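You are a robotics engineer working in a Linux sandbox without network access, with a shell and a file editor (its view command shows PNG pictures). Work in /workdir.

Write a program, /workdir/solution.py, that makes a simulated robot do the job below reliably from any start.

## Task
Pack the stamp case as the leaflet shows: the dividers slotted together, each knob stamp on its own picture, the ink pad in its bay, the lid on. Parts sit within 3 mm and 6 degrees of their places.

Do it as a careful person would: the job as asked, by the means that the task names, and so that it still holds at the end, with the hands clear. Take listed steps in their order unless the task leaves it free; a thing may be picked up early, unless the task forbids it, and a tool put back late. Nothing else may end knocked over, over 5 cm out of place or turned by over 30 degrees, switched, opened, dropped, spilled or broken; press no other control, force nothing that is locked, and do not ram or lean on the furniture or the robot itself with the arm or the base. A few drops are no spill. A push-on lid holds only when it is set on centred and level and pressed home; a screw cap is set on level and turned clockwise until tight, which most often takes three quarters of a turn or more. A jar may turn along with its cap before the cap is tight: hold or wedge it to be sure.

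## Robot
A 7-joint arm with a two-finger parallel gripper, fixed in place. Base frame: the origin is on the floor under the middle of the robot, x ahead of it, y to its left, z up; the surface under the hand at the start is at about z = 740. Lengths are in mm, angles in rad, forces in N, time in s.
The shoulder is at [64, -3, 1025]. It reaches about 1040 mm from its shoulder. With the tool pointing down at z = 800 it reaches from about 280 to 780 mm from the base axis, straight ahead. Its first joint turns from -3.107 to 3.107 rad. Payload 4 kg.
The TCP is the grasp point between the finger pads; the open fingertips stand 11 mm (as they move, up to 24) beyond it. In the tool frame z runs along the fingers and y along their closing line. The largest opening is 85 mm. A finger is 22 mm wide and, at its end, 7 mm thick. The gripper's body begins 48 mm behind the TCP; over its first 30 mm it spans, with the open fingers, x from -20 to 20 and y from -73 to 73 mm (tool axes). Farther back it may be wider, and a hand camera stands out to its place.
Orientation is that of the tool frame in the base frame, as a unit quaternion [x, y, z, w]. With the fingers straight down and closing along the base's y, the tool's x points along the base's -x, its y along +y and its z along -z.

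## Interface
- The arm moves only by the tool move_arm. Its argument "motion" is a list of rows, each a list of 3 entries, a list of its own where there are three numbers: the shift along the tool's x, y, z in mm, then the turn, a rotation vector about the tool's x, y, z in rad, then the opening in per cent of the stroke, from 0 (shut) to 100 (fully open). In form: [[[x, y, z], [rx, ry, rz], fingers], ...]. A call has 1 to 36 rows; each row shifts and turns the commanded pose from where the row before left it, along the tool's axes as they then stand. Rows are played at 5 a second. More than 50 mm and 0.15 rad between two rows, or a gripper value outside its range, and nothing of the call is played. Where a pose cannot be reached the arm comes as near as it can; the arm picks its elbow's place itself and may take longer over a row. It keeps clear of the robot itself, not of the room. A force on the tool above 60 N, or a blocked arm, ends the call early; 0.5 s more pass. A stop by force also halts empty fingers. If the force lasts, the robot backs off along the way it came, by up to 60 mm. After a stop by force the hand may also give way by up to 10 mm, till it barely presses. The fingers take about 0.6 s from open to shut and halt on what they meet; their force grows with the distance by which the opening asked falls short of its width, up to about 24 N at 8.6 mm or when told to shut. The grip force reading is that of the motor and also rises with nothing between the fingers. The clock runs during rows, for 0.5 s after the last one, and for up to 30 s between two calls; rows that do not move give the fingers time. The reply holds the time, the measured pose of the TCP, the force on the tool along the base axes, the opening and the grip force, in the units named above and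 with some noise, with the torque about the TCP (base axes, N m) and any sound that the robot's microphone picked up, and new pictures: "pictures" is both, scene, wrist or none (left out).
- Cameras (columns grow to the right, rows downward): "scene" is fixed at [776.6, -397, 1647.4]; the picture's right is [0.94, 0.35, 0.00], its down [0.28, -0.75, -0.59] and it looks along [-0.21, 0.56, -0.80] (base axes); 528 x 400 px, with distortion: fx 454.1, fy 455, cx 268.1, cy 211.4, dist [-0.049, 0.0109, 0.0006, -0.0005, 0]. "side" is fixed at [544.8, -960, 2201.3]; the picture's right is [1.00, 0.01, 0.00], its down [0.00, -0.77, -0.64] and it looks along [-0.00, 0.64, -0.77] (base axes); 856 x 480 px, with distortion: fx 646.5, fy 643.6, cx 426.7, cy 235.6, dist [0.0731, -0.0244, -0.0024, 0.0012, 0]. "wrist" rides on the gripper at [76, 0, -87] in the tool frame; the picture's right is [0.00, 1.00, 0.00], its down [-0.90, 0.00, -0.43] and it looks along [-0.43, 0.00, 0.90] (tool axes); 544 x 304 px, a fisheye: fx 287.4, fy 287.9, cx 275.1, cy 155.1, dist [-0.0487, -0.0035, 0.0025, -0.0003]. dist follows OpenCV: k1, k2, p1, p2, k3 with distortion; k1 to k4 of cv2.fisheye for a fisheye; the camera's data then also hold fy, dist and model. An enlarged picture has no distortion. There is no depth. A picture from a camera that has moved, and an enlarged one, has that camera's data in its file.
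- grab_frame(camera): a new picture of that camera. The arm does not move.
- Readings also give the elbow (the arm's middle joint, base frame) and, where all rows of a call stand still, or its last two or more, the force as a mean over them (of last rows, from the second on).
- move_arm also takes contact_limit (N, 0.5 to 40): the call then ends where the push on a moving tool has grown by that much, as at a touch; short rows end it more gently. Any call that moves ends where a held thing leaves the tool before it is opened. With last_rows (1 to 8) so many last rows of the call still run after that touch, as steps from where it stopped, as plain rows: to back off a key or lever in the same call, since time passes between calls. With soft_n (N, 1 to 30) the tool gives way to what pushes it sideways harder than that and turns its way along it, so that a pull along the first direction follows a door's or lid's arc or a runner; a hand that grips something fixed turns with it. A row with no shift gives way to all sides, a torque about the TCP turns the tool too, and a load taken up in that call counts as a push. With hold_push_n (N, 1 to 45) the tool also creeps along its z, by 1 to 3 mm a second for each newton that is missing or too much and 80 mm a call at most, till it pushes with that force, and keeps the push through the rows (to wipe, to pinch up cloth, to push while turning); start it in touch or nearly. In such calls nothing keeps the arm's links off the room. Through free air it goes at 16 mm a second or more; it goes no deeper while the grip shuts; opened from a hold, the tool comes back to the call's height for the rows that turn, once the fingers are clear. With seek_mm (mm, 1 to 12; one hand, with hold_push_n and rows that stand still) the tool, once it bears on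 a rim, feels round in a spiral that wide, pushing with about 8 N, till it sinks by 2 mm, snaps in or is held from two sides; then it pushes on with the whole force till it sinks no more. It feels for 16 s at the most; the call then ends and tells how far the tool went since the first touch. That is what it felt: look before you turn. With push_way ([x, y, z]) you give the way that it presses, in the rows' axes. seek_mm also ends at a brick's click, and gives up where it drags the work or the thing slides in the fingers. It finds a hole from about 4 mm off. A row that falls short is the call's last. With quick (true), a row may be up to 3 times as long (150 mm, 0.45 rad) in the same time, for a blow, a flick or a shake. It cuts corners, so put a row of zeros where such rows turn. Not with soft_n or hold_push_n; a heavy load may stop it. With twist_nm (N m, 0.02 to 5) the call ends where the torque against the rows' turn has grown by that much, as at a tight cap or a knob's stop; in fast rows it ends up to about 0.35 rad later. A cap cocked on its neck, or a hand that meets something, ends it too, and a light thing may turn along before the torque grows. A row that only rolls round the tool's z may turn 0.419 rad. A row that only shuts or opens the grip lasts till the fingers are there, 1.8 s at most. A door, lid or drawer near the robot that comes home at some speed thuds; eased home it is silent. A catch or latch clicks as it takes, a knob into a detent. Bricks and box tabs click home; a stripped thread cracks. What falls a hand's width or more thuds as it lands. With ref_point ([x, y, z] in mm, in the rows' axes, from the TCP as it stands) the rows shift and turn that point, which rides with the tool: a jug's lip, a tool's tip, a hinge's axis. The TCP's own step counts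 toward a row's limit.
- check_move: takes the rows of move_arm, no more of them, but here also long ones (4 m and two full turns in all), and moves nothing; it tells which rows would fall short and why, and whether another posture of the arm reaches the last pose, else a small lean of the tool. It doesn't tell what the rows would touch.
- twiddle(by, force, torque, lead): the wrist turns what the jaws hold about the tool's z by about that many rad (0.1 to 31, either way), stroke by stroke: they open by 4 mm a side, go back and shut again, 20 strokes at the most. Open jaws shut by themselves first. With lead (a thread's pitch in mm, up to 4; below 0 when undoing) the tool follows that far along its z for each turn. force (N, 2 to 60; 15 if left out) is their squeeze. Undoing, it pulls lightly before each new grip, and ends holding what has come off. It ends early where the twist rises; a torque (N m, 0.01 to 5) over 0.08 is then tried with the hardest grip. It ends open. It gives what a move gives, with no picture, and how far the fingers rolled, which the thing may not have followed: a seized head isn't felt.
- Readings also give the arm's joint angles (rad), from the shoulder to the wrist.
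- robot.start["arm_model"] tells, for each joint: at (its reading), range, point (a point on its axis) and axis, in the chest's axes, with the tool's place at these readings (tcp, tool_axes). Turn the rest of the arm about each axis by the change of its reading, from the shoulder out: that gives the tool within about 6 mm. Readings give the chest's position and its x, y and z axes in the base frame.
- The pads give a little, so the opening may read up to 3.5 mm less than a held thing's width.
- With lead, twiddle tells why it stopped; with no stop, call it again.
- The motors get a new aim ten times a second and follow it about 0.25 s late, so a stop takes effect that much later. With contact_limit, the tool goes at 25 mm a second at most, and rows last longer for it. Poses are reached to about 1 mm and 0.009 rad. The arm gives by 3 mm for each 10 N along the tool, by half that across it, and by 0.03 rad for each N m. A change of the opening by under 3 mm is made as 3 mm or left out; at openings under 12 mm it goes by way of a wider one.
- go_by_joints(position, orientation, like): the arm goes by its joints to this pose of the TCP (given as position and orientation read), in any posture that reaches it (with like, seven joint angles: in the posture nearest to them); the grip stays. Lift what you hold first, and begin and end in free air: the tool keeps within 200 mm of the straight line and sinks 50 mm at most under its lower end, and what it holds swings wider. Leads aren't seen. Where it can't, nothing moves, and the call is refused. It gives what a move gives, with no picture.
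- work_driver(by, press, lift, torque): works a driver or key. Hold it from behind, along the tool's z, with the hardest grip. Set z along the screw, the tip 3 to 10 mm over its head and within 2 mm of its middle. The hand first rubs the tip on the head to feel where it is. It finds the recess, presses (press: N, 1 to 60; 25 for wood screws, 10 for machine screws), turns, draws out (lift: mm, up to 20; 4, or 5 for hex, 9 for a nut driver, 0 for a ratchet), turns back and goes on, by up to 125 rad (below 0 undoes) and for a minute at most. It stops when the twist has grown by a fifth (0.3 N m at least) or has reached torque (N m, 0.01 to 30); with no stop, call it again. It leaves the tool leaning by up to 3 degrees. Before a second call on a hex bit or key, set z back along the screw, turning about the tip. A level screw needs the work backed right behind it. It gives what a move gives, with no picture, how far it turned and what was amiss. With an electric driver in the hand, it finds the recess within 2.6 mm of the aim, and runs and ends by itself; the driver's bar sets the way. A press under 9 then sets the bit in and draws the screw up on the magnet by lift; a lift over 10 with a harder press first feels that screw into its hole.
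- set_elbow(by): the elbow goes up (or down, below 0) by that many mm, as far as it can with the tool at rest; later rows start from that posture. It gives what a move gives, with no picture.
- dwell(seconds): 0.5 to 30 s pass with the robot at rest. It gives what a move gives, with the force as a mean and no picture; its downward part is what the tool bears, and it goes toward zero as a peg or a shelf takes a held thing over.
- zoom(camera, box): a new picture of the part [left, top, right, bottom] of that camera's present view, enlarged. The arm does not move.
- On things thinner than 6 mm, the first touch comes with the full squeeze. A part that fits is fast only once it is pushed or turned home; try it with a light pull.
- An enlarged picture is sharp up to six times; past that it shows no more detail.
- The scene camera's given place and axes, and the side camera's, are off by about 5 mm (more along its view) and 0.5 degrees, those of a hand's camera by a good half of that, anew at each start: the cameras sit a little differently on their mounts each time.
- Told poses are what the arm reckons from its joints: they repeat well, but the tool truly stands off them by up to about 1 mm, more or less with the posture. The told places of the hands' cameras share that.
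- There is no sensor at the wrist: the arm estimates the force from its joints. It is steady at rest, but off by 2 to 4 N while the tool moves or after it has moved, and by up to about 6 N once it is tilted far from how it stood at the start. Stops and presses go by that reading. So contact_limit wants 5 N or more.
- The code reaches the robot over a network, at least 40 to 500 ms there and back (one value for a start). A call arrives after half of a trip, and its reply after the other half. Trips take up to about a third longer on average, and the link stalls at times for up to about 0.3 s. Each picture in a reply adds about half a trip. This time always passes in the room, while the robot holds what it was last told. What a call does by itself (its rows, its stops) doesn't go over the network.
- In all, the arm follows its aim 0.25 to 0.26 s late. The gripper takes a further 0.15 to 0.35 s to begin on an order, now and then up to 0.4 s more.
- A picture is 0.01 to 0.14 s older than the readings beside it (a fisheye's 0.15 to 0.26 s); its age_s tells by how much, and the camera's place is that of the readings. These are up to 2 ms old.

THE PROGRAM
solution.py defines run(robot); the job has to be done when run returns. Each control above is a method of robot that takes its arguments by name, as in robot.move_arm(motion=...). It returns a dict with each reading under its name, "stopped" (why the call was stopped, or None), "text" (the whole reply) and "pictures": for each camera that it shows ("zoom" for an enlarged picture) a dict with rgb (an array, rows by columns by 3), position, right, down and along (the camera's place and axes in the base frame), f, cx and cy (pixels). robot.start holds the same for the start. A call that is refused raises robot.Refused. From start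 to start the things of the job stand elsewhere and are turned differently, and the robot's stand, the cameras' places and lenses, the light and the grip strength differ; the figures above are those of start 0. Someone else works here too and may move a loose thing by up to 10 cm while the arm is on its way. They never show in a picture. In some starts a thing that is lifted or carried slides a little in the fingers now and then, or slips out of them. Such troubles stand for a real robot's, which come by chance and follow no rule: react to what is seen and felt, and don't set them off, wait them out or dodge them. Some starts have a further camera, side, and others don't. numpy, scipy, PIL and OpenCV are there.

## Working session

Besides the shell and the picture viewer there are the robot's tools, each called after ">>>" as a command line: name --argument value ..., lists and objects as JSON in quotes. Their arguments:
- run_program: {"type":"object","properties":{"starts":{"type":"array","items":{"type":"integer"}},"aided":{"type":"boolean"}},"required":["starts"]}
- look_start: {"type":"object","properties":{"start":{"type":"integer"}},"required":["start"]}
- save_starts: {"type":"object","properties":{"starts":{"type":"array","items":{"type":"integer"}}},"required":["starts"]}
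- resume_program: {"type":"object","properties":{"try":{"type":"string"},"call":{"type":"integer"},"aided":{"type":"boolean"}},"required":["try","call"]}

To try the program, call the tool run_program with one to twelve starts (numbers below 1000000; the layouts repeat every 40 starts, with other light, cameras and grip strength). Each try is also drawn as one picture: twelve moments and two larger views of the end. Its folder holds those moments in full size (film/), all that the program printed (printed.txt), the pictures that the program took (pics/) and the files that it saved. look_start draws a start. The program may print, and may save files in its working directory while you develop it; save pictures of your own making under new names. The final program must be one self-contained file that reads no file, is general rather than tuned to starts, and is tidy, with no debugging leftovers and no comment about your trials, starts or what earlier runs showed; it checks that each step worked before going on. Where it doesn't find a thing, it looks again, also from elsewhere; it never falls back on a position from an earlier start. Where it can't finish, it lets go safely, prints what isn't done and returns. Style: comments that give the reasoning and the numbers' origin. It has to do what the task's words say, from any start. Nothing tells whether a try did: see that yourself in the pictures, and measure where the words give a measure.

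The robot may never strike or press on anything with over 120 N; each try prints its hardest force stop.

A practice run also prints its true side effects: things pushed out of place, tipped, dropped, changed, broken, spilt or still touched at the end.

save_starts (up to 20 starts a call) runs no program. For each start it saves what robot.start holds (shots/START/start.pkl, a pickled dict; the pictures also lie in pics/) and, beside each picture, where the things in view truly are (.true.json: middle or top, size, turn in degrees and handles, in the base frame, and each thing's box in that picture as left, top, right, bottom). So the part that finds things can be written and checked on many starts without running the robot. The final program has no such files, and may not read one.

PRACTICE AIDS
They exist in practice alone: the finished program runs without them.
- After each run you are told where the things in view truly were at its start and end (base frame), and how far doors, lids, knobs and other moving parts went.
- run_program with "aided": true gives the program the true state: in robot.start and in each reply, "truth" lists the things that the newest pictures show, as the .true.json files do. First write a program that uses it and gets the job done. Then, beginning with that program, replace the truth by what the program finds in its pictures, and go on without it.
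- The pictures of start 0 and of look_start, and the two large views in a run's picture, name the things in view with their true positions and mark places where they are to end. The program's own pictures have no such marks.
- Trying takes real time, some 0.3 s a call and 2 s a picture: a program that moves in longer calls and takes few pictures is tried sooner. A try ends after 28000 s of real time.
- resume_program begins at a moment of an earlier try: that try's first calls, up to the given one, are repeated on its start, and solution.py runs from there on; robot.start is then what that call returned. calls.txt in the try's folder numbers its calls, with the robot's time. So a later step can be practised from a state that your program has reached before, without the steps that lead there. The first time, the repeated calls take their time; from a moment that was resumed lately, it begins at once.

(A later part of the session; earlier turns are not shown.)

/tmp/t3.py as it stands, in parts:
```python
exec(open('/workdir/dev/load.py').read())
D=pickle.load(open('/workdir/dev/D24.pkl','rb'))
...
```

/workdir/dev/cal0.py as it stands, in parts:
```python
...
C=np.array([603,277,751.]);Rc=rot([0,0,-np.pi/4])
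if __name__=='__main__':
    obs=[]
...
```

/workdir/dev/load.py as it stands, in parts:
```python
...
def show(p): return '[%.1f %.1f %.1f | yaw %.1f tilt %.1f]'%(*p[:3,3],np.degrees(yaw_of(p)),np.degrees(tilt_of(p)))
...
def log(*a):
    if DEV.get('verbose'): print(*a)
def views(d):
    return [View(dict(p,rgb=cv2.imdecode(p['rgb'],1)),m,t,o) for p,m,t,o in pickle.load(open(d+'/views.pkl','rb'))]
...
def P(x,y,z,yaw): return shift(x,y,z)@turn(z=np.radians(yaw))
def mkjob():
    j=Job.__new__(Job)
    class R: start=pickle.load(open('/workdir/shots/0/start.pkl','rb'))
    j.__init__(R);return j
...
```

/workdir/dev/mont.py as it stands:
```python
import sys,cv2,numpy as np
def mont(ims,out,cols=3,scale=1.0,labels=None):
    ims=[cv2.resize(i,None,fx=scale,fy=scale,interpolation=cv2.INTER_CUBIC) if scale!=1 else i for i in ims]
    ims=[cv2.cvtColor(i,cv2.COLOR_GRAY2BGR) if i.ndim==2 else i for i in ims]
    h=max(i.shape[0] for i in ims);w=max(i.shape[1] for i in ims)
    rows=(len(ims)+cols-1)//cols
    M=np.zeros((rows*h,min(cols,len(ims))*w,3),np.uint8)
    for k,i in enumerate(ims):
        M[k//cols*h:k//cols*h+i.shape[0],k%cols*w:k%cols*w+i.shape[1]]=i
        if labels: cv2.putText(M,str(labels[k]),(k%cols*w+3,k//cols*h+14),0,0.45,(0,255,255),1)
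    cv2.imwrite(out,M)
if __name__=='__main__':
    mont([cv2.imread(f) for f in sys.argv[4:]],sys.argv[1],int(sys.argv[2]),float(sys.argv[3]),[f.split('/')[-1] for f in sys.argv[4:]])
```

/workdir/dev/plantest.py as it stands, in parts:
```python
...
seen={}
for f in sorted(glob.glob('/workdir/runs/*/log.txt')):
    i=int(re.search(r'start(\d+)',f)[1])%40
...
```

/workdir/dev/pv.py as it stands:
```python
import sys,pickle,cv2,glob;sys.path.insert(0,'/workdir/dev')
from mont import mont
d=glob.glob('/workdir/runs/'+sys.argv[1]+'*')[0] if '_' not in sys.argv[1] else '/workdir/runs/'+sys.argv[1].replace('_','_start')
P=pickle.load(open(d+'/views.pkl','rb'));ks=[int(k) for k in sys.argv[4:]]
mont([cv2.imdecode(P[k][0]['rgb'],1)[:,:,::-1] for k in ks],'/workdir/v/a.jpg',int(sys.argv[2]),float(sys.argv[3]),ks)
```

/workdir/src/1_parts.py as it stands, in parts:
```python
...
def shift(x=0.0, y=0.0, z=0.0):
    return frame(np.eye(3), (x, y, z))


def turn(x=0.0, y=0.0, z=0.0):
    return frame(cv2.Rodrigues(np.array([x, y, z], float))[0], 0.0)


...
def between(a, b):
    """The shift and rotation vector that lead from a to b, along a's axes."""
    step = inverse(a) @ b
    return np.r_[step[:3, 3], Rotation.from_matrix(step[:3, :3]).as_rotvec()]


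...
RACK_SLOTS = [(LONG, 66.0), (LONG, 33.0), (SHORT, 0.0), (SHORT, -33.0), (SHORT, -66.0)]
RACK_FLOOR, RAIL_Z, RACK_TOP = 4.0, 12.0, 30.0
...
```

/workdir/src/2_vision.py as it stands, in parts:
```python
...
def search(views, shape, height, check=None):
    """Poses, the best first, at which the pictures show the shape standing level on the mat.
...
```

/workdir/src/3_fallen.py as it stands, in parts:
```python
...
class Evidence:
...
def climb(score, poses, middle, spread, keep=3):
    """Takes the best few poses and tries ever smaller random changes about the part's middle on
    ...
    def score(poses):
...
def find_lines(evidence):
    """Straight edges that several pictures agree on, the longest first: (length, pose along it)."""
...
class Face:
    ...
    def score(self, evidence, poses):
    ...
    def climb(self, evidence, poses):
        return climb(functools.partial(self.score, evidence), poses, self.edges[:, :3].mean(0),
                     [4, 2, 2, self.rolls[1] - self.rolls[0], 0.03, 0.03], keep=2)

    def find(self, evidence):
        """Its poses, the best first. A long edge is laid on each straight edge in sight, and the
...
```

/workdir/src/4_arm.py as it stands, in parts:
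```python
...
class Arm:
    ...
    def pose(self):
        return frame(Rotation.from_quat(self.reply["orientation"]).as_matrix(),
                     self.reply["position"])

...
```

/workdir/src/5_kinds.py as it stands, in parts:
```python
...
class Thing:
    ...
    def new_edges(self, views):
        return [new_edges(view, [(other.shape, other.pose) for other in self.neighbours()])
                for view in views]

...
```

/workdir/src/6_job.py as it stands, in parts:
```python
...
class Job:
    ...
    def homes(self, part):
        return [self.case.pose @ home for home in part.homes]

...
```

```bash
cd /workdir
for s in 24 25; do echo == $s; grep 'INJECT\|FAIL\|rough\|PARK\|topp\|STOP\|MISS\|SOUND\|SEARCH' runs/028_start$s/log.txt | cut -c1-140 | head -62; done
```

```text
== 24
c91 v40 INJECT long divider 17 [545.1 362.0 854.9 | yaw 136.0 tilt 179.8]
c91 v40 FAIL long divider it slipped out of the fingers
c97 v42    SEARCH long divider
c111 v48       rough 0.9 [561.3 346.0 764.3 | yaw -44.0 tilt 9.3] [1.0 -1.3 0.4 | -64 -9 -4]
c166 v61    STOP stopped in row 7: the held thing left the tool; the commanded pose is  [669.1 47.5 856.0 | yaw 136.0 tilt 179.8] [-1.5 -0.5
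c166 v61 FAIL long divider it slipped out of the fingers
c181 v64 INJECT long divider 3 [639.7 136.1 854.6 | yaw 136.6 tilt 179.7]
c181 v64 FAIL long divider it slipped out of the fingers
c187 v66    SEARCH long divider
c201 v72       rough 0.88 [673.6 72.0 755.0 | yaw -43.7 tilt 1.1] [-1.4 0.6 0.8 | -3 -18 -5]
c253 v84 INJECT short divider 18 [497.6 362.2 853.3 | yaw 46.1 tilt 179.4]
c253 v84 FAIL short divider it slipped out of the fingers
c258 v86    SEARCH short divider
c270 v92       rough 0.82 [504.0 355.9 774.4 | yaw 47.9 tilt 1.0] [-0.5 -1.1 0.5 | -62 8 -0]
c325 v105 INJECT short divider 19 [530.3 330.6 852.3 | yaw 45.9 tilt 179.7]
c325 v105 FAIL short divider it slipped out of the fingers
c330 v107    SEARCH short divider
c342 v113       rough 0.8 [531.5 330.3 765.6 | yaw 46.3 tilt 6.9] [0.7 -0.2 0.6 | 21 6 3]
c397 v126 INJECT short divider 4 [622.3 61.2 853.2 | yaw 109.0 tilt 179.7]
c397 v126 FAIL short divider it slipped out of the fingers
c402 v128    SEARCH short divider
c415 v134       rough 0.58 [378.4 148.2 772.7 | yaw -44.6 tilt 154.7] [-15.5 -10.2 27.1 | -2657 -67 -21]
c419 v136       rough 0.43 [703.6 -202.5 759.1 | yaw -42.9 tilt 9.9] [-10.3 1.7 4.1 | 307 -66 81]
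c423 v138       rough 0.51 [692.1 -188.3 756.0 | yaw -46.3 tilt 20.9] [8.3 -3.4 24.2 | -2643 -5 6]
c427 v140       rough 0.5 [651.8 218.0 747.5 | yaw 45.7 tilt 17.6] [0.4 -9.6 -4.3 | -342 -6 -4]
c427 v140    SEARCH short divider
c441 v146       rough 0.77 [623.9 16.4 760.2 | yaw -59.7 tilt 88.8] [0.5 2.5 -0.0 | 144 12 -30]
c452 v148    SOUND heard: thud
c452 v148    STOP stopped in row 6: the held thing left the tool; the commanded pose is  [537.9 381.8 991.2 | yaw 64.0 tilt 163.8] [-0.5 -1.
c452 v148 FAIL short divider it slipped out of the fingers
c457 v150       rough 0.25 [656.7 22.0 755.0 | yaw -58.3 tilt 58.4] [12.2 4.7 31.1 | 2564 -13 30]
c457 v150    SEARCH short divider
c470 v156       rough 0.56 [335.5 176.2 739.4 | yaw -46.5 tilt 42.2] [10.9 10.5 -15.5 | 263 5 3]
c474 v158       rough 0.57 [730.8 418.5 742.0 | yaw -49.8 tilt 1.2] [0.6 2.0 1.9 | -110 1 -21]
c478 v160       rough 0.53 [650.1 240.8 745.4 | yaw 44.5 tilt 17.9] [8.1 1.1 -7.1 | 61 -11 6]
c482 v162       rough 0.42 [463.1 205.6 741.0 | yaw -47.7 tilt 4.8] [-0.9 -0.6 -3.0 | 64 0 -1]
c482 v162    SEARCH short divider
c496 v168       rough 0.48 [656.3 19.9 751.4 | yaw 46.0 tilt 74.3] [10.3 -2.5 1.1 | -214 33 59]
c500 v170       rough 0.43 [617.9 46.1 760.4 | yaw 46.4 tilt 71.2] [7.5 4.2 2.3 | -115 2 -2]
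c504 v172       rough 0.51 [647.1 217.7 749.3 | yaw 45.9 tilt 17.4] [6.8 -7.0 1.5 | -358 -44 -11]
c508 v174       rough 0.43 [644.9 225.2 775.0 | yaw 45.8 tilt 17.0] [1.9 1.6 3.2 | -524 -33 15]
c508 v174    SEARCH short divider
c551 v194       rough 0.4 [567.7 610.2 755.8 | yaw -56.7 tilt 12.0] [2.7 1.3 -2.3 | -341 103 69]
c555 v196       rough 0.42 [542.3 628.1 758.4 | yaw -58.3 tilt 11.9] [-6.8 -2.8 1.3 | -587 55 21]
c559 v198       rough 0.52 [550.9 633.8 746.6 | yaw -48.2 tilt 25.6] [1.6 5.3 -2.2 | 137 0 8]
c564 v200       rough 0.5 [729.0 403.1 772.0 | yaw -57.8 tilt 23.9] [-4.0 5.0 6.6 | -152 -70 -22]
c564 v200 FAIL short divider the short divider wasn't found
c568 v202       rough 0.25 [655.6 22.3 749.8 | yaw -58.2 tilt 61.2] [11.9 9.9 30.2 | 2615 -59 20]
c568 v202    SEARCH short divider
c580 v208       rough 0.53 [565.5 630.7 786.4 | yaw -54.9 tilt 163.2] [-3.6 -1.8 20.7 | -2974 9 40]
c584 v210       rough 0.45 [554.6 613.8 800.9 | yaw -24.0 tilt 54.0] [-8.3 -8.2 5.6 | -642 141 -74]
c589 v212       rough 0.45 [643.2 227.5 754.9 | yaw 44.4 tilt 30.2] [-5.1 -7.9 -2.4 | -254 124 -26]
c593 v214       rough 0.56 [730.9 417.8 743.1 | yaw -50.1 tilt 1.4] [-1.1 1.9 1.5 | -124 -44 -23]
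c593 v214    SEARCH short divider
c607 v220       rough 0.65 [397.0 129.6 774.0 | yaw -45.3 tilt 153.7] [14.4 -8.1 26.6 | -2634 -85 -125]
c611 v222       rough 0.49 [635.0 227.6 744.9 | yaw 46.5 tilt 12.4] [4.7 8.2 -2.8 | 149 -87 29]
c615 v224       rough 0.48 [638.2 35.7 759.8 | yaw 46.2 tilt 72.0] [9.1 4.4 25.5 | 2265 148 -14]
c619 v226       rough 0.45 [652.5 231.4 777.5 | yaw 44.6 tilt 18.2] [13.8 1.3 6.7 | -562 67 2]
c619 v226    SEARCH short divider
c662 v246       rough 0.53 [556.1 627.0 743.9 | yaw -52.2 tilt 10.8] [7.1 4.5 3.9 | -114 18 -27]
c666 v248       rough 0.42 [718.3 424.8 761.2 | yaw -43.8 tilt 11.7] [-2.6 -0.8 26.5 | 2695 57 -87]
c670 v250       rough 0.54 [550.8 633.8 739.8 | yaw -51.0 tilt 11.5] [1.3 -4.0 26.0 | 3036 7 22]
== 25
c94 v40 INJECT long divider 12 [543.7 370.9 855.4 | yaw 134.4 tilt 179.6]
c94 v40 FAIL long divider it slipped out of the fingers
c100 v42    SEARCH long divider
c113 v48       rough 0.91 [579.1 328.9 769.3 | yaw -45.8 tilt 11.6] [0.2 -0.3 0.7 | -33 27 0]
c170 v61 INJECT long divider 11 [522.2 328.6 855.1 | yaw 134.2 tilt 179.7]
c170 v61 FAIL long divider it slipped out of the fingers
c176 v63    SEARCH long divider
c189 v69       rough 0.91 [563.6 281.6 772.4 | yaw -46.3 tilt 15.0] [0.5 0.1 -1.3 | -48 -1 4]
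c251 v82 INJECT short divider 6 [608.2 181.1 853.6 | yaw 99.2 tilt 179.8]
c251 v82 FAIL short divider it slipped out of the fingers
c256 v84    SEARCH short divider
c271 v90       rough 0.88 [622.8 133.8 759.0 | yaw -73.6 tilt 91.9] [1.0 3.3 0.1 | 83 -11 -3]
c290 v95    toppled 2.4 [1.183, 1.262, 0.07, 1.204, 1.716, 1.751, -0.899]
c333 v105 INJECT short divider 15 [522.1 347.9 852.6 | yaw 46.7 tilt 179.8]
c333 v105 FAIL short divider it slipped out of the fingers
c338 v107    SEARCH short divider
c350 v113       rough 0.43 [604.6 73.1 748.5 | yaw 43.4 tilt 51.3] [2.5 2.6 2.6 | 409 1 61]
c354 v115       rough 0.61 [555.9 611.7 766.6 | yaw -54.3 tilt 9.5] [-3.5 1.7 -2.1 | -298 -130 -60]
c358 v117       rough 0.42 [627.3 268.9 767.7 | yaw 45.4 tilt 162.3] [10.6 -2.3 25.9 | -2763 -0 -90]
c362 v119       rough 0.43 [447.3 233.0 768.9 | yaw -50.0 tilt 175.2] [1.2 -1.9 23.8 | -3101 53 22]
c362 v119    SEARCH short divider
c377 v125       rough 0.41 [402.5 148.9 747.6 | yaw -45.4 tilt 22.1] [9.3 0.4 -3.0 | 252 4 8]
c381 v127       rough 0.38 [619.5 63.3 750.4 | yaw 44.6 tilt 49.6] [-0.4 1.1 2.7 | 288 -9 -6]
c385 v129       rough 0.27 [639.8 243.5 764.0 | yaw 44.3 tilt 171.8] [10.3 1.8 22.6 | 3082 -13 -4]
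c389 v131       rough 0.35 [684.6 -9.9 755.9 | yaw 44.6 tilt 70.2] [-3.3 -6.2 24.3 | -2364 -9 5]
c389 v131    SEARCH short divider
c433 v151       rough 0.4 [692.9 427.7 751.8 | yaw -39.2 tilt 8.0] [-10.5 0.3 -5.6 | -474 -58 -30]
c437 v153       rough 0.44 [715.5 402.8 756.7 | yaw -49.2 tilt 23.3] [-3.0 6.6 -0.6 | 164 -54 6]
c442 v155       rough 0.49 [384.9 694.6 741.7 | yaw -44.5 tilt 6.1] [10.8 -5.7 4.7 | -324 -19 2]
c448 v157       rough 0.43 [452.0 232.3 757.3 | yaw -49.0 tilt 1.7] [3.5 -0.4 2.8 | 26 -29 7]
c448 v157 FAIL short divider the short divider wasn't found
c466 v162 INJECT short divider 5 [600.9 109.3 852.2 | yaw 100.4 tilt 179.7]
c466 v162 FAIL short divider it slipped out of the fingers
c471 v164    SEARCH short divider
c484 v170       rough 0.49 [585.6 296.4 754.2 | yaw 43.7 tilt 22.7] [2.6 -4.3 29.2 | -2975 14 54]
c488 v172       rough 0.48 [591.8 303.8 759.8 | yaw 44.6 tilt 29.4] [1.2 6.9 0.3 | 293 -0 -6]
c492 v174       rough 0.43 [649.9 24.3 776.4 | yaw 42.6 tilt 108.2] [6.4 4.9 31.6 | 2709 79 -69]
c496 v176       rough 0.52 [416.3 200.7 747.5 | yaw -49.3 tilt 6.2] [3.5 -0.6 4.3 | -58 19 -7]
c496 v176    SEARCH short divider
c509 v182       rough 0.3 [781.5 67.9 765.1 | yaw -48.9 tilt 9.0] [-0.9 8.1 4.9 | 768 6 -87]
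c513 v184       rough 0.35 [677.1 -15.5 754.3 | yaw 42.9 tilt 71.7] [6.9 -6.7 22.2 | -2401 33 -41]
c517 v186       rough 0.39 [528.5 248.7 771.5 | yaw -46.6 tilt 67.4] [2.6 -0.8 24.3 | -2902 30 -45]
c522 v188       rough 0.36 [677.3 -16.2 755.1 | yaw 43.4 tilt 63.3] [3.1 -2.6 2.6 | 195 44 74]
c522 v188    SEARCH short divider
c567 v208       rough 0.54 [558.1 603.8 775.5 | yaw -48.1 tilt 25.2] [3.6 -1.8 1.1 | -91 112 1]
c572 v210       rough 0.39 [774.2 -263.7 740.8 | yaw -43.1 tilt 13.8] [-10.9 -1.8 -2.6 | -244 -69 1]
c577 v212       rough 0.43 [646.3 463.6 775.2 | yaw -52.1 tilt 17.7] [15.2 3.0 5.1 | -236 14 90]
c581 v214       rough 0.43 [451.7 231.7 755.4 | yaw -48.4 tilt 3.5] [4.3 -0.3 3.5 | -2 -60 11]
c581 v214 FAIL short divider the short divider wasn't found
c585 v216       rough 0.4 [612.5 17.1 746.4 | yaw -50.4 tilt 17.3] [-10.2 6.5 -2.7 | 309 -9 -74]
c585 v216    SEARCH short divider
c598 v222       rough 0.84 [598.8 55.2 761.7 | yaw -66.1 tilt 88.6] [-0.2 2.9 -0.6 | 36 12 -28]
c611 v224    SOUND heard: thud
c611 v224    STOP stopped in row 9: the held thing left the tool; the commanded pose is  [555.0 380.8 990.6 | yaw 7.1 tilt 140.4] [ 2.   0.4
c611 v224 FAIL short divider it slipped out of the fingers
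c616 v226       rough 0.19 [573.6 51.8 751.2 | yaw -60.1 tilt 65.6] [-7.0 -11.1 24.2 | -2687 -24 150]
c616 v226    SEARCH short divider
c629 v232       rough 0.8 [565.8 535.3 748.0 | yaw -25.2 tilt 82.3] [0.2 2.5 1.9 | 108 -0 -13]
c646 v237    toppled 2.4 [0.983, 1.03, 0.087, 2.051, -0.553, -1.703, 1.737]
c648 v237    ARC MISS [53.4 32.7 14.6 | -25 -113 29] [-0.033, 1.389, -0.058, 0.108, -0.41, 2.032, 2.21] [-36.03   2.17   2.3 ]
c650 v237 FAIL short divider the arm didn't reach the place
c651 v237    ARC MISS [53.6 32.3 14.8 | -18 -118 28] [-0.03, 1.4, -0.07, 0.082, -0.394, 2.047, 2.204] [-36.03   2.17   2.3 ]
```

```bash
cd /workdir && python3 dev/pv.py 028_24 4 0.6 151 152 153 154 163 164 165 166; cp v/a.jpg v/b.jpg; python3 dev/pv.py 028_25 4 0.6 108 109 110 111 165 166 167 168; grep 'INJECT\|FAIL\|PARK\|topp\|STOP\|MISS\|SOUND\|SEARCH\|OFF\|grip' runs/028_start25/log.txt | sed -n '/^c448/,$p' | cut -c1-170 | head -60
```

```text
c448 v157 FAIL short divider the short divider wasn't found
c456 v161    grip [-0.0 -0.0 29.0 | yaw 180.0 tilt 180.0] 2.5 16.5 [(0, 2.4), (0, 0.2)] 232
c463 v162    gripped 2.4 [0.1 -0.0 -0.2 | -2 -1 -5]
c466 v162 INJECT short divider 5 [600.9 109.3 852.2 | yaw 100.4 tilt 179.7]
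c466 v162 FAIL short divider it slipped out of the fingers
c471 v164    SEARCH short divider
c496 v176    SEARCH short divider
c522 v188    SEARCH short divider
c581 v214 FAIL short divider the short divider wasn't found
c585 v216    SEARCH short divider
c602 v224    grip [-0.0 17.9 13.0 | yaw 180.0 tilt 90.0] 26.0 40.0 [(2, 1.9), (2, 1.9)] 336
c608 v224    gripped 26.0 [-0.5 2.4 -3.8 | -8 -1 -2]
c611 v224    SOUND heard: thud
c611 v224    STOP stopped in row 9: the held thing left the tool; the commanded pose is  [555.0 380.8 990.6 | yaw 7.1 tilt 140.4] [ 2.   0.4 -0.5] 0.0
c611 v224 FAIL short divider it slipped out of the fingers
c616 v226    SEARCH short divider
c633 v234    grip [-10.6 18.7 13.0 | yaw 40.1 tilt 90.0] 26.0 40.0 [(37, -1.6), (37, -1.6)] 348
c637 v234    gripped 26.0 [1.8 0.7 -1.0 | 0 4 5]
c646 v237    toppled 2.4 [0.983, 1.03, 0.087, 2.051, -0.553, -1.703, 1.737]
c647 v237    grip [-0.0 -0.0 29.0 | yaw 180.0 tilt 180.0] 2.5 16.5 [(0, 2.2), (0, 0.1)] 232
c648 v237    ARC MISS [53.4 32.7 14.6 | -25 -113 29] [-0.033, 1.389, -0.058, 0.108, -0.41, 2.032, 2.21] [-36.03   2.17   2.3 ]
c650 v237 FAIL short divider the arm didn't reach the place
c651 v237    ARC MISS [53.6 32.3 14.8 | -18 -118 28] [-0.03, 1.4, -0.07, 0.082, -0.394, 2.047, 2.204] [-36.03   2.17   2.3 ]
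c656 v237    ARC MISS [-60.2 -34.2 -19.5 | -1 116 33] [0.538, 0.951, 0.698, 0.696, -0.459, 1.546, -0.937] [30.9   1.57 -0.97]
c660 v239    SEARCH short divider
c676 v247    grip [-0.0 17.9 13.0 | yaw 180.0 tilt 90.0] 26.0 40.0 [(3, 2.5), (3, 2.5)] 348
c680 v247    STOP stopped in row 5: the force on the tool changed by as much as was aske [626.5 146.4 771.6 | yaw 159.0 tilt 176.9] [-0.5 -0.3 -4.2] 39.6
c681 v247    STOP stopped in row 1: the force on the tool passed its limit at 60 N (the  [625.9 147.7 774.1 | yaw 159.0 tilt 176.9] [-0.1 -0.1 -2. ] 0.0
c681 v247    gripped 0.0 [0.8 2.1 -5.7 | -1 -1 -2]
c681 v247 FAIL short divider the fingers didn't close on it
c692 v251    grip [-0.0 17.9 13.0 | yaw 180.0 tilt 90.0] 26.0 40.0 [(2, 2.5), (2, 2.5)] 348
c697 v251    gripped 26.0 [-0.1 1.8 -3.3 | -7 -7 -1]
c705 v254    toppled 2.4 [-0.084, 1.319, -0.52, 1.283, -1.417, 1.426, 0.969]
c706 v254    grip [-0.0 -0.0 29.0 | yaw 180.0 tilt 180.0] 2.5 16.5 [(0, 2.2), (0, 0.1)] 232
c727 v254    gripped 2.4 [0.3 0.4 0.6 | -0 -6 -1]
c735 v256    STOP stopped in row 16: the force on the tool changed by as much as was ask [522.0 362.7 799.1 | yaw 44.7 tilt 179.7] [-1.4 -1.9 -1.5] 2.4
c748 v258    STOP stopped in row 12: the force on the tool changed by as much as was ask [522.6 361.4 805.8 | yaw 44.7 tilt 179.5] [ 0.9 -1.9 -3.7] 2.4
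c764 v260    STOP stopped in row 15: the force on the tool changed by as much as was ask [523.5 363.3 799.1 | yaw 44.7 tilt 179.8] [-0.1 -2.2 -1.7] 2.4
c764 v260    grip [-0.0 -0.0 29.0 | yaw 180.0 tilt 180.0] 2.5 16.5 [(0, 2.2), (0, 0.1)] 232
c774 v260    gripped 2.4 [0.5 -1.0 0.3 | -3 -1 3]
c782 v262    STOP stopped in row 15: the force on the tool changed by as much as was ask [524.4 364.6 798.9 | yaw 44.7 tilt 179.9] [ 0.5  0.2 -1.1] 2.4
c799 v264    STOP stopped in row 15: the force on the tool changed by as much as was ask [525.2 364.3 799.3 | yaw 44.3 tilt 179.8] [ 0.3  0.5 -0.7] 2.4
c807 v266    STOP stopped in row 16: the force on the tool changed by as much as was ask [525.1 365.4 799.0 | yaw 44.3 tilt 179.6] [ 0.8 -0.5 -1. ] 2.4
c807 v266 FAIL short divider it didn't go in
c825 v268    grip [-0.0 -0.0 29.0 | yaw 180.0 tilt 180.0] 2.5 16.5 [(0, 2.2), (0, 0.1)] 232
c831 v269    gripped 2.4 [0.9 -0.8 -0.1 | 6 3 -1]
c842 v271    STOP stopped in row 16: the force on the tool changed by as much as was ask [526.4 366.6 799.1 | yaw 44.0 tilt 179.7] [0.8 0.4 0.1] 2.4
c856 v273    STOP stopped in row 16: the force on the tool changed by as much as was ask [526.9 366.5 799.2 | yaw 43.9 tilt 179.5] [ 1.4  0.4 -1.6] 2.4
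c871 v275    STOP stopped in row 17: the force on the tool changed by as much as was ask [527.0 366.7 799.1 | yaw 43.7 tilt 179.7] [ 0.7 -0.5 -0.4] 2.4
c871 v275    grip [-0.0 -0.0 29.0 | yaw 180.0 tilt 180.0] 2.5 16.5 [(0, 2.2), (0, 0.1)] 232
c892 v275    gripped 2.4 [-0.3 -0.7 0.2 | 7 -5 1]
c904 v277    STOP stopped in row 17: the force on the tool changed by as much as was ask [526.6 366.5 799.2 | yaw 43.8 tilt 179.7] [ 1.2  1.2 -1.4] 2.4
c915 v279    STOP stopped in row 16: the force on the tool changed by as much as was ask [527.1 366.8 799.2 | yaw 43.8 tilt 179.9] [ 1.  -0.5 -0.3] 2.4
c922 v281    STOP stopped in row 16: the force on the tool changed by as much as was ask [527.1 367.5 799.1 | yaw 43.7 tilt 179.5] [ 1.7  0.4 -0.3] 2.4
c922 v281 FAIL short divider it didn't go in
c937 v283    grip [-0.0 -0.0 29.0 | yaw 180.0 tilt 180.0] 2.5 16.5 [(0, 2.2), (0, 0.1)] 232
c943 v284    gripped 2.4 [-0.1 -0.9 1.2 | 1 0 1]
c954 v286    STOP stopped in row 16: the force on the tool changed by as much as was ask [527.2 367.7 799.3 | yaw 43.7 tilt 179.5] [ 1.1  0.  -1.4] 2.4
c962 v288    STOP stopped in row 16: the force on the tool changed by as much as was ask [527.8 367.8 799.0 | yaw 43.6 tilt 179.7] [ 0.6 -0.3  0.4] 2.4
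c972 v290    STOP stopped in row 16: the force on the tool changed by as much as was ask [527.6 368.3 799.0 | yaw 43.8 tilt 180.0] [ 1.8 -0.6 -0.6] 2.4
```

View /workdir/v/b.jpg

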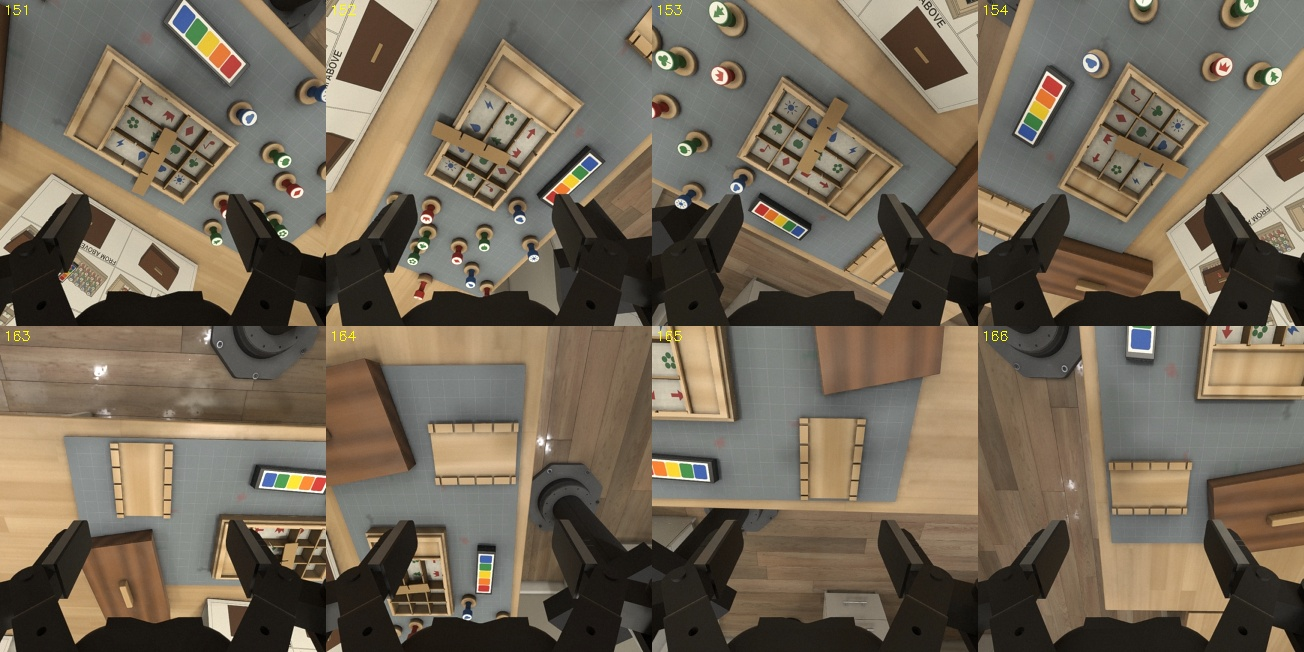

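View /workdir/v/a.jpg

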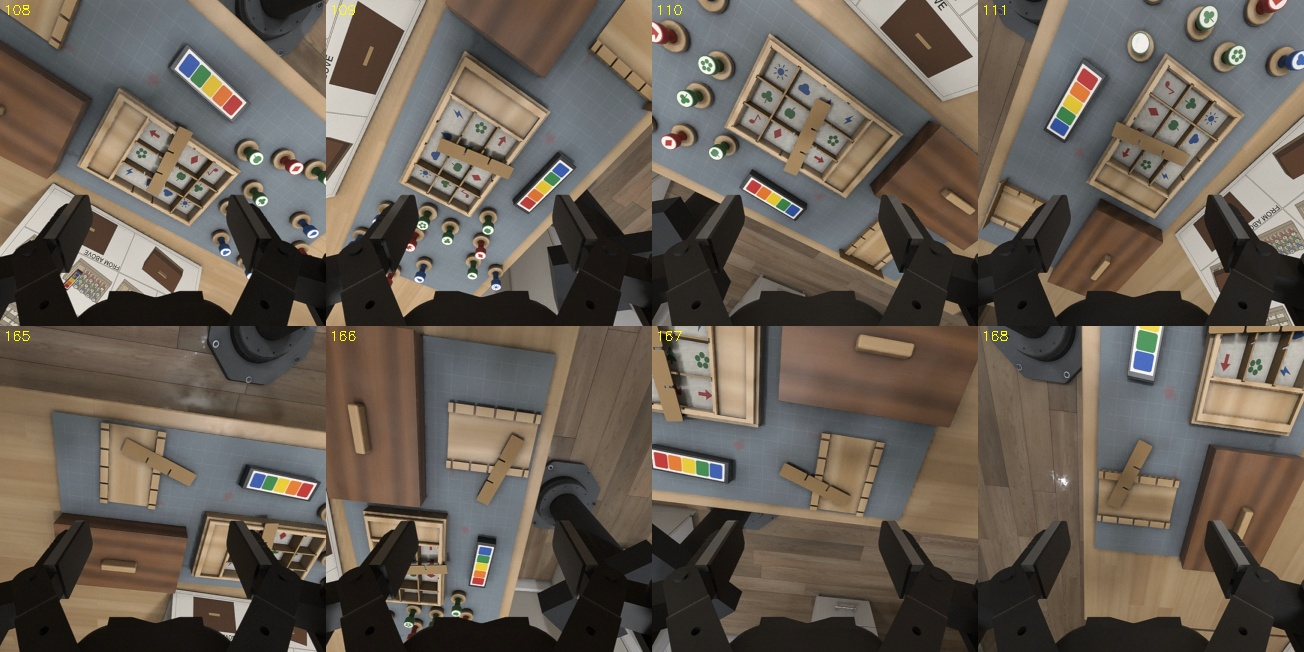

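```bash
cd /workdir && cat /tmp/t3.py; cat > dev/fd.py <<'E'
exec(open('/workdir/dev/load.py').read())
import re
def pose_in(d,tag):
    for l in open(d+'/log.txt'):
        m=re.search(r'v\d+ '+tag+r'.*\[([-\d.]+) ([-\d.]+) ([-\d.]+) \| yaw ([-\d.]+)',l)
        if m: return P(*map(float,m.groups()))
def state(d,packed,racked):
    j=mkjob();j.case.pose=pose_in(d,'cal');j.rack.pose=pose_in(d,'rack');j.pad.pose=pose_in(d,'ink pad');j.lid.pose=pose_in(d,'lid')
    for k in packed: j.dividers[k].pose=j.homes(j.dividers[k])[0]
    for k in racked: j.dividers[k].pose=j.rack.pose@shift(0,RACK_SLOTS[k][1],RACK_FLOOR)
    return j
def flat(x,y,z,yaw): return [P(x,y,z,yaw)@turn(x=s*np.pi/2)@shift(z=-13) for s in(1,-1)]
CASES=[('028_start24',range(151,155),4,(0,1,2,3),(),flat(564,363,779,-127)),
('028_start24',range(129,133),4,(0,1,2,3),(),[P(623.9,16.4,760.2,-59.7)@turn(x=s*1.57) for s in(1,-1)]),
('028_start25',range(108,112),3,(0,1,2),(4,),flat(524,336,779,-136)),
('028_start25',range(165,169),4,(0,1,2),(),[P(598.8,55.2,761.7,-66.1)@turn(x=s*1.57) for s in(1,-1)]),
('028_start25',range(177,181),4,(0,1,2),(),[P(598.8,55.2,761.7,-66.1)@turn(x=s*1.57) for s in(1,-1)])]
if __name__=='__main__':
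  ims=[]
  for r,vs,k,packed,racked,tr in CASES:
    d='/workdir/runs/'+r;V=views(d);V=[V[i] for i in vs];j=state(d,packed,racked);p=j.dividers[k]
    ev=p.new_edges(V);m,t=p.face.climb(ev,[shift(x,y)@q for q in tr for x in range(-20,21,4) for y in range(-20,21,4)]);print('true',m,show(t))
    L=find_lines(ev);print(len(L),[(i,round(l),between(t,q)[:3].round()) for i,(l,q) in enumerate(L) if abs(between(t,q)[1])<6 and -5<between(t,q)[2]<31 and abs(between(t,q)[0])<70])
    print([(round(p.face.score(ev,q[None])[0],2),show(q)) for q in p.face.find(ev)])
    ims+= [np.uint8(np.nan_to_num(e.layers[:12].max(0))*255)[...,None].repeat(3,2) for e in ev[:2]]
  mont(ims,'/workdir/v/a.jpg',4,.65)
E
python3 dev/fd.py
```

```text
exec(open('/workdir/dev/load.py').read())
D=pickle.load(open('/workdir/dev/D24.pkl','rb'))
ims=[];lab=[]
for i in map(int,sys.argv[2:]):
    d=D[i];k=d['k']
    for v in d['V']: v.rgb=np.float32(v.rgb)
    j=mkjob();t=time.time()
    known=[(p.shape,q) for n,(p,q) in enumerate(zip(j.parts,d['poses'])) if n!=k and q is not None]+[(CASE,d['case']),(rack_shape([]),d['rack'])]
    ev=[new_edges(v,known) for v in d['V']];t1=time.time()
    F=divider_face(j.parts[k].length) if k<5 else PAD_FACE if k==17 else LID_FACE;E=F.edges[F.weights>0];r=F.find(ev);f=DEV['found'];M={id(p):m for m,p in f};u=distinct(f,4,15)
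    print(i,k,'%.0f+%.0fs'%(t1-t,time.time()-t1),len(f),' '.join('%.2f(%.0f %.0f %.0f y%.0f t%.0f)'%(M[id(p)],*carry(p,UP*13),np.degrees(yaw_of(p))%180,np.degrees(tilt_of(p))) for p in u),flush=True)
    c=carry(u[0],E[:,:3].mean(0))
    ims.append(crop(min(d["V"],key=lambda v:norm(v.project(c)-[272,190])),[(Shape([E]),u[0])],c,170,1));lab.append(i)
pickle.dump((ims,lab),open('/tmp/o%s.pkl'%sys.argv[1],'wb'))
true 0.8466199019691518 [573.9 355.4 779.3 | yaw -126.7 tilt 93.6]
264 [(155, 46, array([49., -3.,  0.])), (161, 42, array([-3., -3.,  0.])), (164, 38, array([44., -3.,  1.])), (166, 33, array([42.,  3.,  1.])), (172, 36, array([-55.,  -4.,   0.])), (173, 37, array([52., -3.,  0.])), (175, 27, array([-57.,   1.,  26.])), (177, 29, array([-56.,  -2.,  26.])), (179, 32, array([-55.,  -1.,  -0.])), (183, 43, array([-1., -3.,  1.])), (186, 30, array([-57.,   1.,  25.])), (194, 43, array([-1., -3.,  1.])), (196, 35, array([-55.,  -1.,  -0.])), (199, 47, array([-48.,  -1.,  -0.])), (202, 59, array([52.,  0.,  0.])), (232, 40, array([38., -4., 29.])), (243, 27, array([-5.,  3., -2.]))]
[(np.float64(0.63), '[567.2 621.1 794.4 | yaw -31.6 tilt 68.8]'), (np.float64(0.63), '[730.5 416.7 740.4 | yaw -48.3 tilt 8.6]'), (np.float64(0.68), '[464.2 205.5 744.5 | yaw -48.2 tilt 8.3]'), (np.float64(-735.81), '[557.7 622.8 738.7 | yaw -49.3 tilt 28.1]')]
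true 0.848085656633058 [624.4 15.6 758.9 | yaw -58.9 tilt 92.7]
243 [(84, 45, array([-48.,   0.,   1.])), (91, 135, array([-5., -3., 27.])), (96, 61, array([28.,  4., -3.])), (100, 51, array([45., -1., -4.])), (106, 44, array([-46.,  -3.,  -0.])), (110, 93, array([15., -5., 27.])), (112, 40, array([-50.,  -1.,  27.])), (113, 35, array([-48.,  -1.,  27.])), (117, 37, array([-51.,   2.,  27.])), (120, 59, array([25.,  3., 30.])), (121, 47, array([-47.,  -0.,   1.])), (126, 73, array([29., -0., 27.])), (132, 41, array([47., -4., -1.])), (135, 44, array([-50.,  -1.,  27.])), (137, 46, array([-48.,   0.,   1.])), (141, 46, array([-50.,  -3.,  -0.])), (142, 30, array([37., -6., -3.])), (169, 29, array([33., -5., -4.])), (190, 50, array([24., -2.,  0.])), (192, 54, array([36.,  5., 29.])), (198, 40, array([ 1., -2., -0.])), (210, 40, array([-1., -2., -0.])), (218, 34, array([46.,  1., 29.])), (220, 41, array([ 8.,  5., 29.]))]
[(np.float64(0.59), '[688.7 -186.7 777.4 | yaw -44.3 tilt 167.8]'), (np.float64(0.69), '[712.5 -214.2 756.7 | yaw -46.4 tilt 9.8]'), (np.float64(0.55), '[643.2 221.6 767.9 | yaw 45.0 tilt 13.3]'), (np.float64(0.66), '[681.0 -23.8 749.9 | yaw 46.0 tilt 57.7]')]
true 0.9088932866497802 [533.5 323.8 777.6 | yaw -127.3 tilt 82.4]
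323 [(89, 120, array([-10.,  -2.,  25.])), (133, 45, array([-48.,   1.,   0.])), (151, 45, array([31., -5., 26.])), (168, 43, array([-1.,  1., -0.])), (169, 32, array([-17.,  -2.,  26.])), (172, 47, array([-49.,   1.,   0.])), (179, 31, array([-28.,  -5.,  26.])), (183, 43, array([-3.,  1.,  0.])), (184, 43, array([-3.,  1.,  0.])), (188, 48, array([46.,  2.,  0.])), (192, 27, array([-57.,   1.,   1.])), (193, 31, array([-50.,  -2.,  -0.])), (194, 36, array([18., -2., 26.])), (198, 43, array([44.,  2.,  0.])), (210, 31, array([-45.,  -2.,  -0.])), (214, 31, array([ 2., -2., -0.])), (215, 25, array([38.,  2.,  1.])), (217, 27, array([-57.,   4.,   1.])), (220, 29, array([-57.,   4.,   1.])), (223, 28, array([38., -1., -0.])), (227, 36, array([-29.,  -2.,  26.])), (242, 29, array([-12.,   1.,  -1.])), (246, 26, array([33.,  2., -1.])), (254, 30, array([-28.,   1.,  -0.])), (315, 33, array([-61.,  -5.,  26.]))]
[(np.float64(0.72), '[603.9 71.0 747.9 | yaw 42.5 tilt 14.7]'), (np.float64(0.64), '[556.9 607.4 767.5 | yaw -50.5 tilt 14.3]'), (np.float64(0.67), '[631.2 252.2 748.6 | yaw 43.0 tilt 40.2]'), (np.float64(0.66), '[448.4 234.6 746.3 | yaw -51.6 tilt 4.1]')]
true 0.9039783087691298 [597.4 56.7 758.4 | yaw -65.1 tilt 80.6]
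256 [(38, 71, array([-28.,  -1.,  25.])), (55, 144, array([ 2., -2., 26.])), (58, 72, array([-33.,  -0.,  25.])), (63, 74, array([-33.,  -1.,  26.])), (72, 72, array([-34.,  -0.,  25.])), (98, 42, array([-46.,   4.,  -1.])), (100, 43, array([-46.,   4.,  -0.])), (103, 45, array([-43.,  -4.,  -5.])), (108, 45, array([-46.,   4.,  -1.])), (109, 43, array([-46.,   4.,  -0.])), (116, 47, array([-40.,  -4.,  -5.])), (125, 45, array([45., -1., -4.])), (134, 33, array([-43.,   1.,  -1.])), (136, 46, array([45., -1., -5.])), (141, 49, array([38., -0., 27.])), (164, 47, array([-48.,   4.,  -1.])), (193, 44, array([53.,  1., -3.])), (196, 44, array([52., -1., -4.])), (200, 41, array([1., 3., 0.])), (210, 38, array([51.,  1.,  0.])), (214, 29, array([47.,  4.,  2.])), (219, 26, array([48., -0., 26.])), (221, 26, array([-69.,   3.,  11.]))]
[(np.float64(0.9), '[598.6 55.7 758.2 | yaw -66.0 tilt 78.4]'), (np.float64(0.57), '[591.2 285.3 782.1 | yaw 44.0 tilt 167.1]'), (np.float64(0.65), '[674.3 -17.3 743.6 | yaw 43.8 tilt 55.2]'), (np.float64(0.58), '[610.2 255.8 775.5 | yaw 45.0 tilt 64.4]')]
true 0.9062779553201102 [599.2 55.2 759.3 | yaw -66.0 tilt 81.2]
245 [(15, 139, array([ 2., -2., 26.])), (21, 144, array([ 0., -2., 26.])), (43, 71, array([-33.,   0.,  27.])), (46, 73, array([-33.,  -2.,  26.])), (62, 76, array([-34.,   0.,  27.])), (65, 73, array([-36.,  -6.,  27.])), (85, 42, array([-48.,   2.,   0.])), (88, 40, array([-47.,   1.,   0.])), (89, 42, array([-49.,  -1.,  -1.])), (91, 44, array([-49.,   1.,   1.])), (106, 53, array([40.,  1., 27.])), (128, 45, array([-49.,   1.,   0.])), (138, 42, array([49., -2., 26.])), (141, 60, array([39., -1., -4.])), (144, 46, array([45.,  2., -4.])), (178, 28, array([-30.,   5.,  -2.]))]
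[(np.float64(0.91), '[599.4 55.1 757.5 | yaw -66.0 tilt 77.9]'), (np.float64(0.69), '[676.3 -19.2 746.9 | yaw 44.4 tilt 67.6]'), (np.float64(0.62), '[744.3 -232.8 738.7 | yaw -44.1 tilt 2.6]'), (np.float64(0.66), '[657.8 -2.1 757.5 | yaw 44.8 tilt 88.5]')]
```

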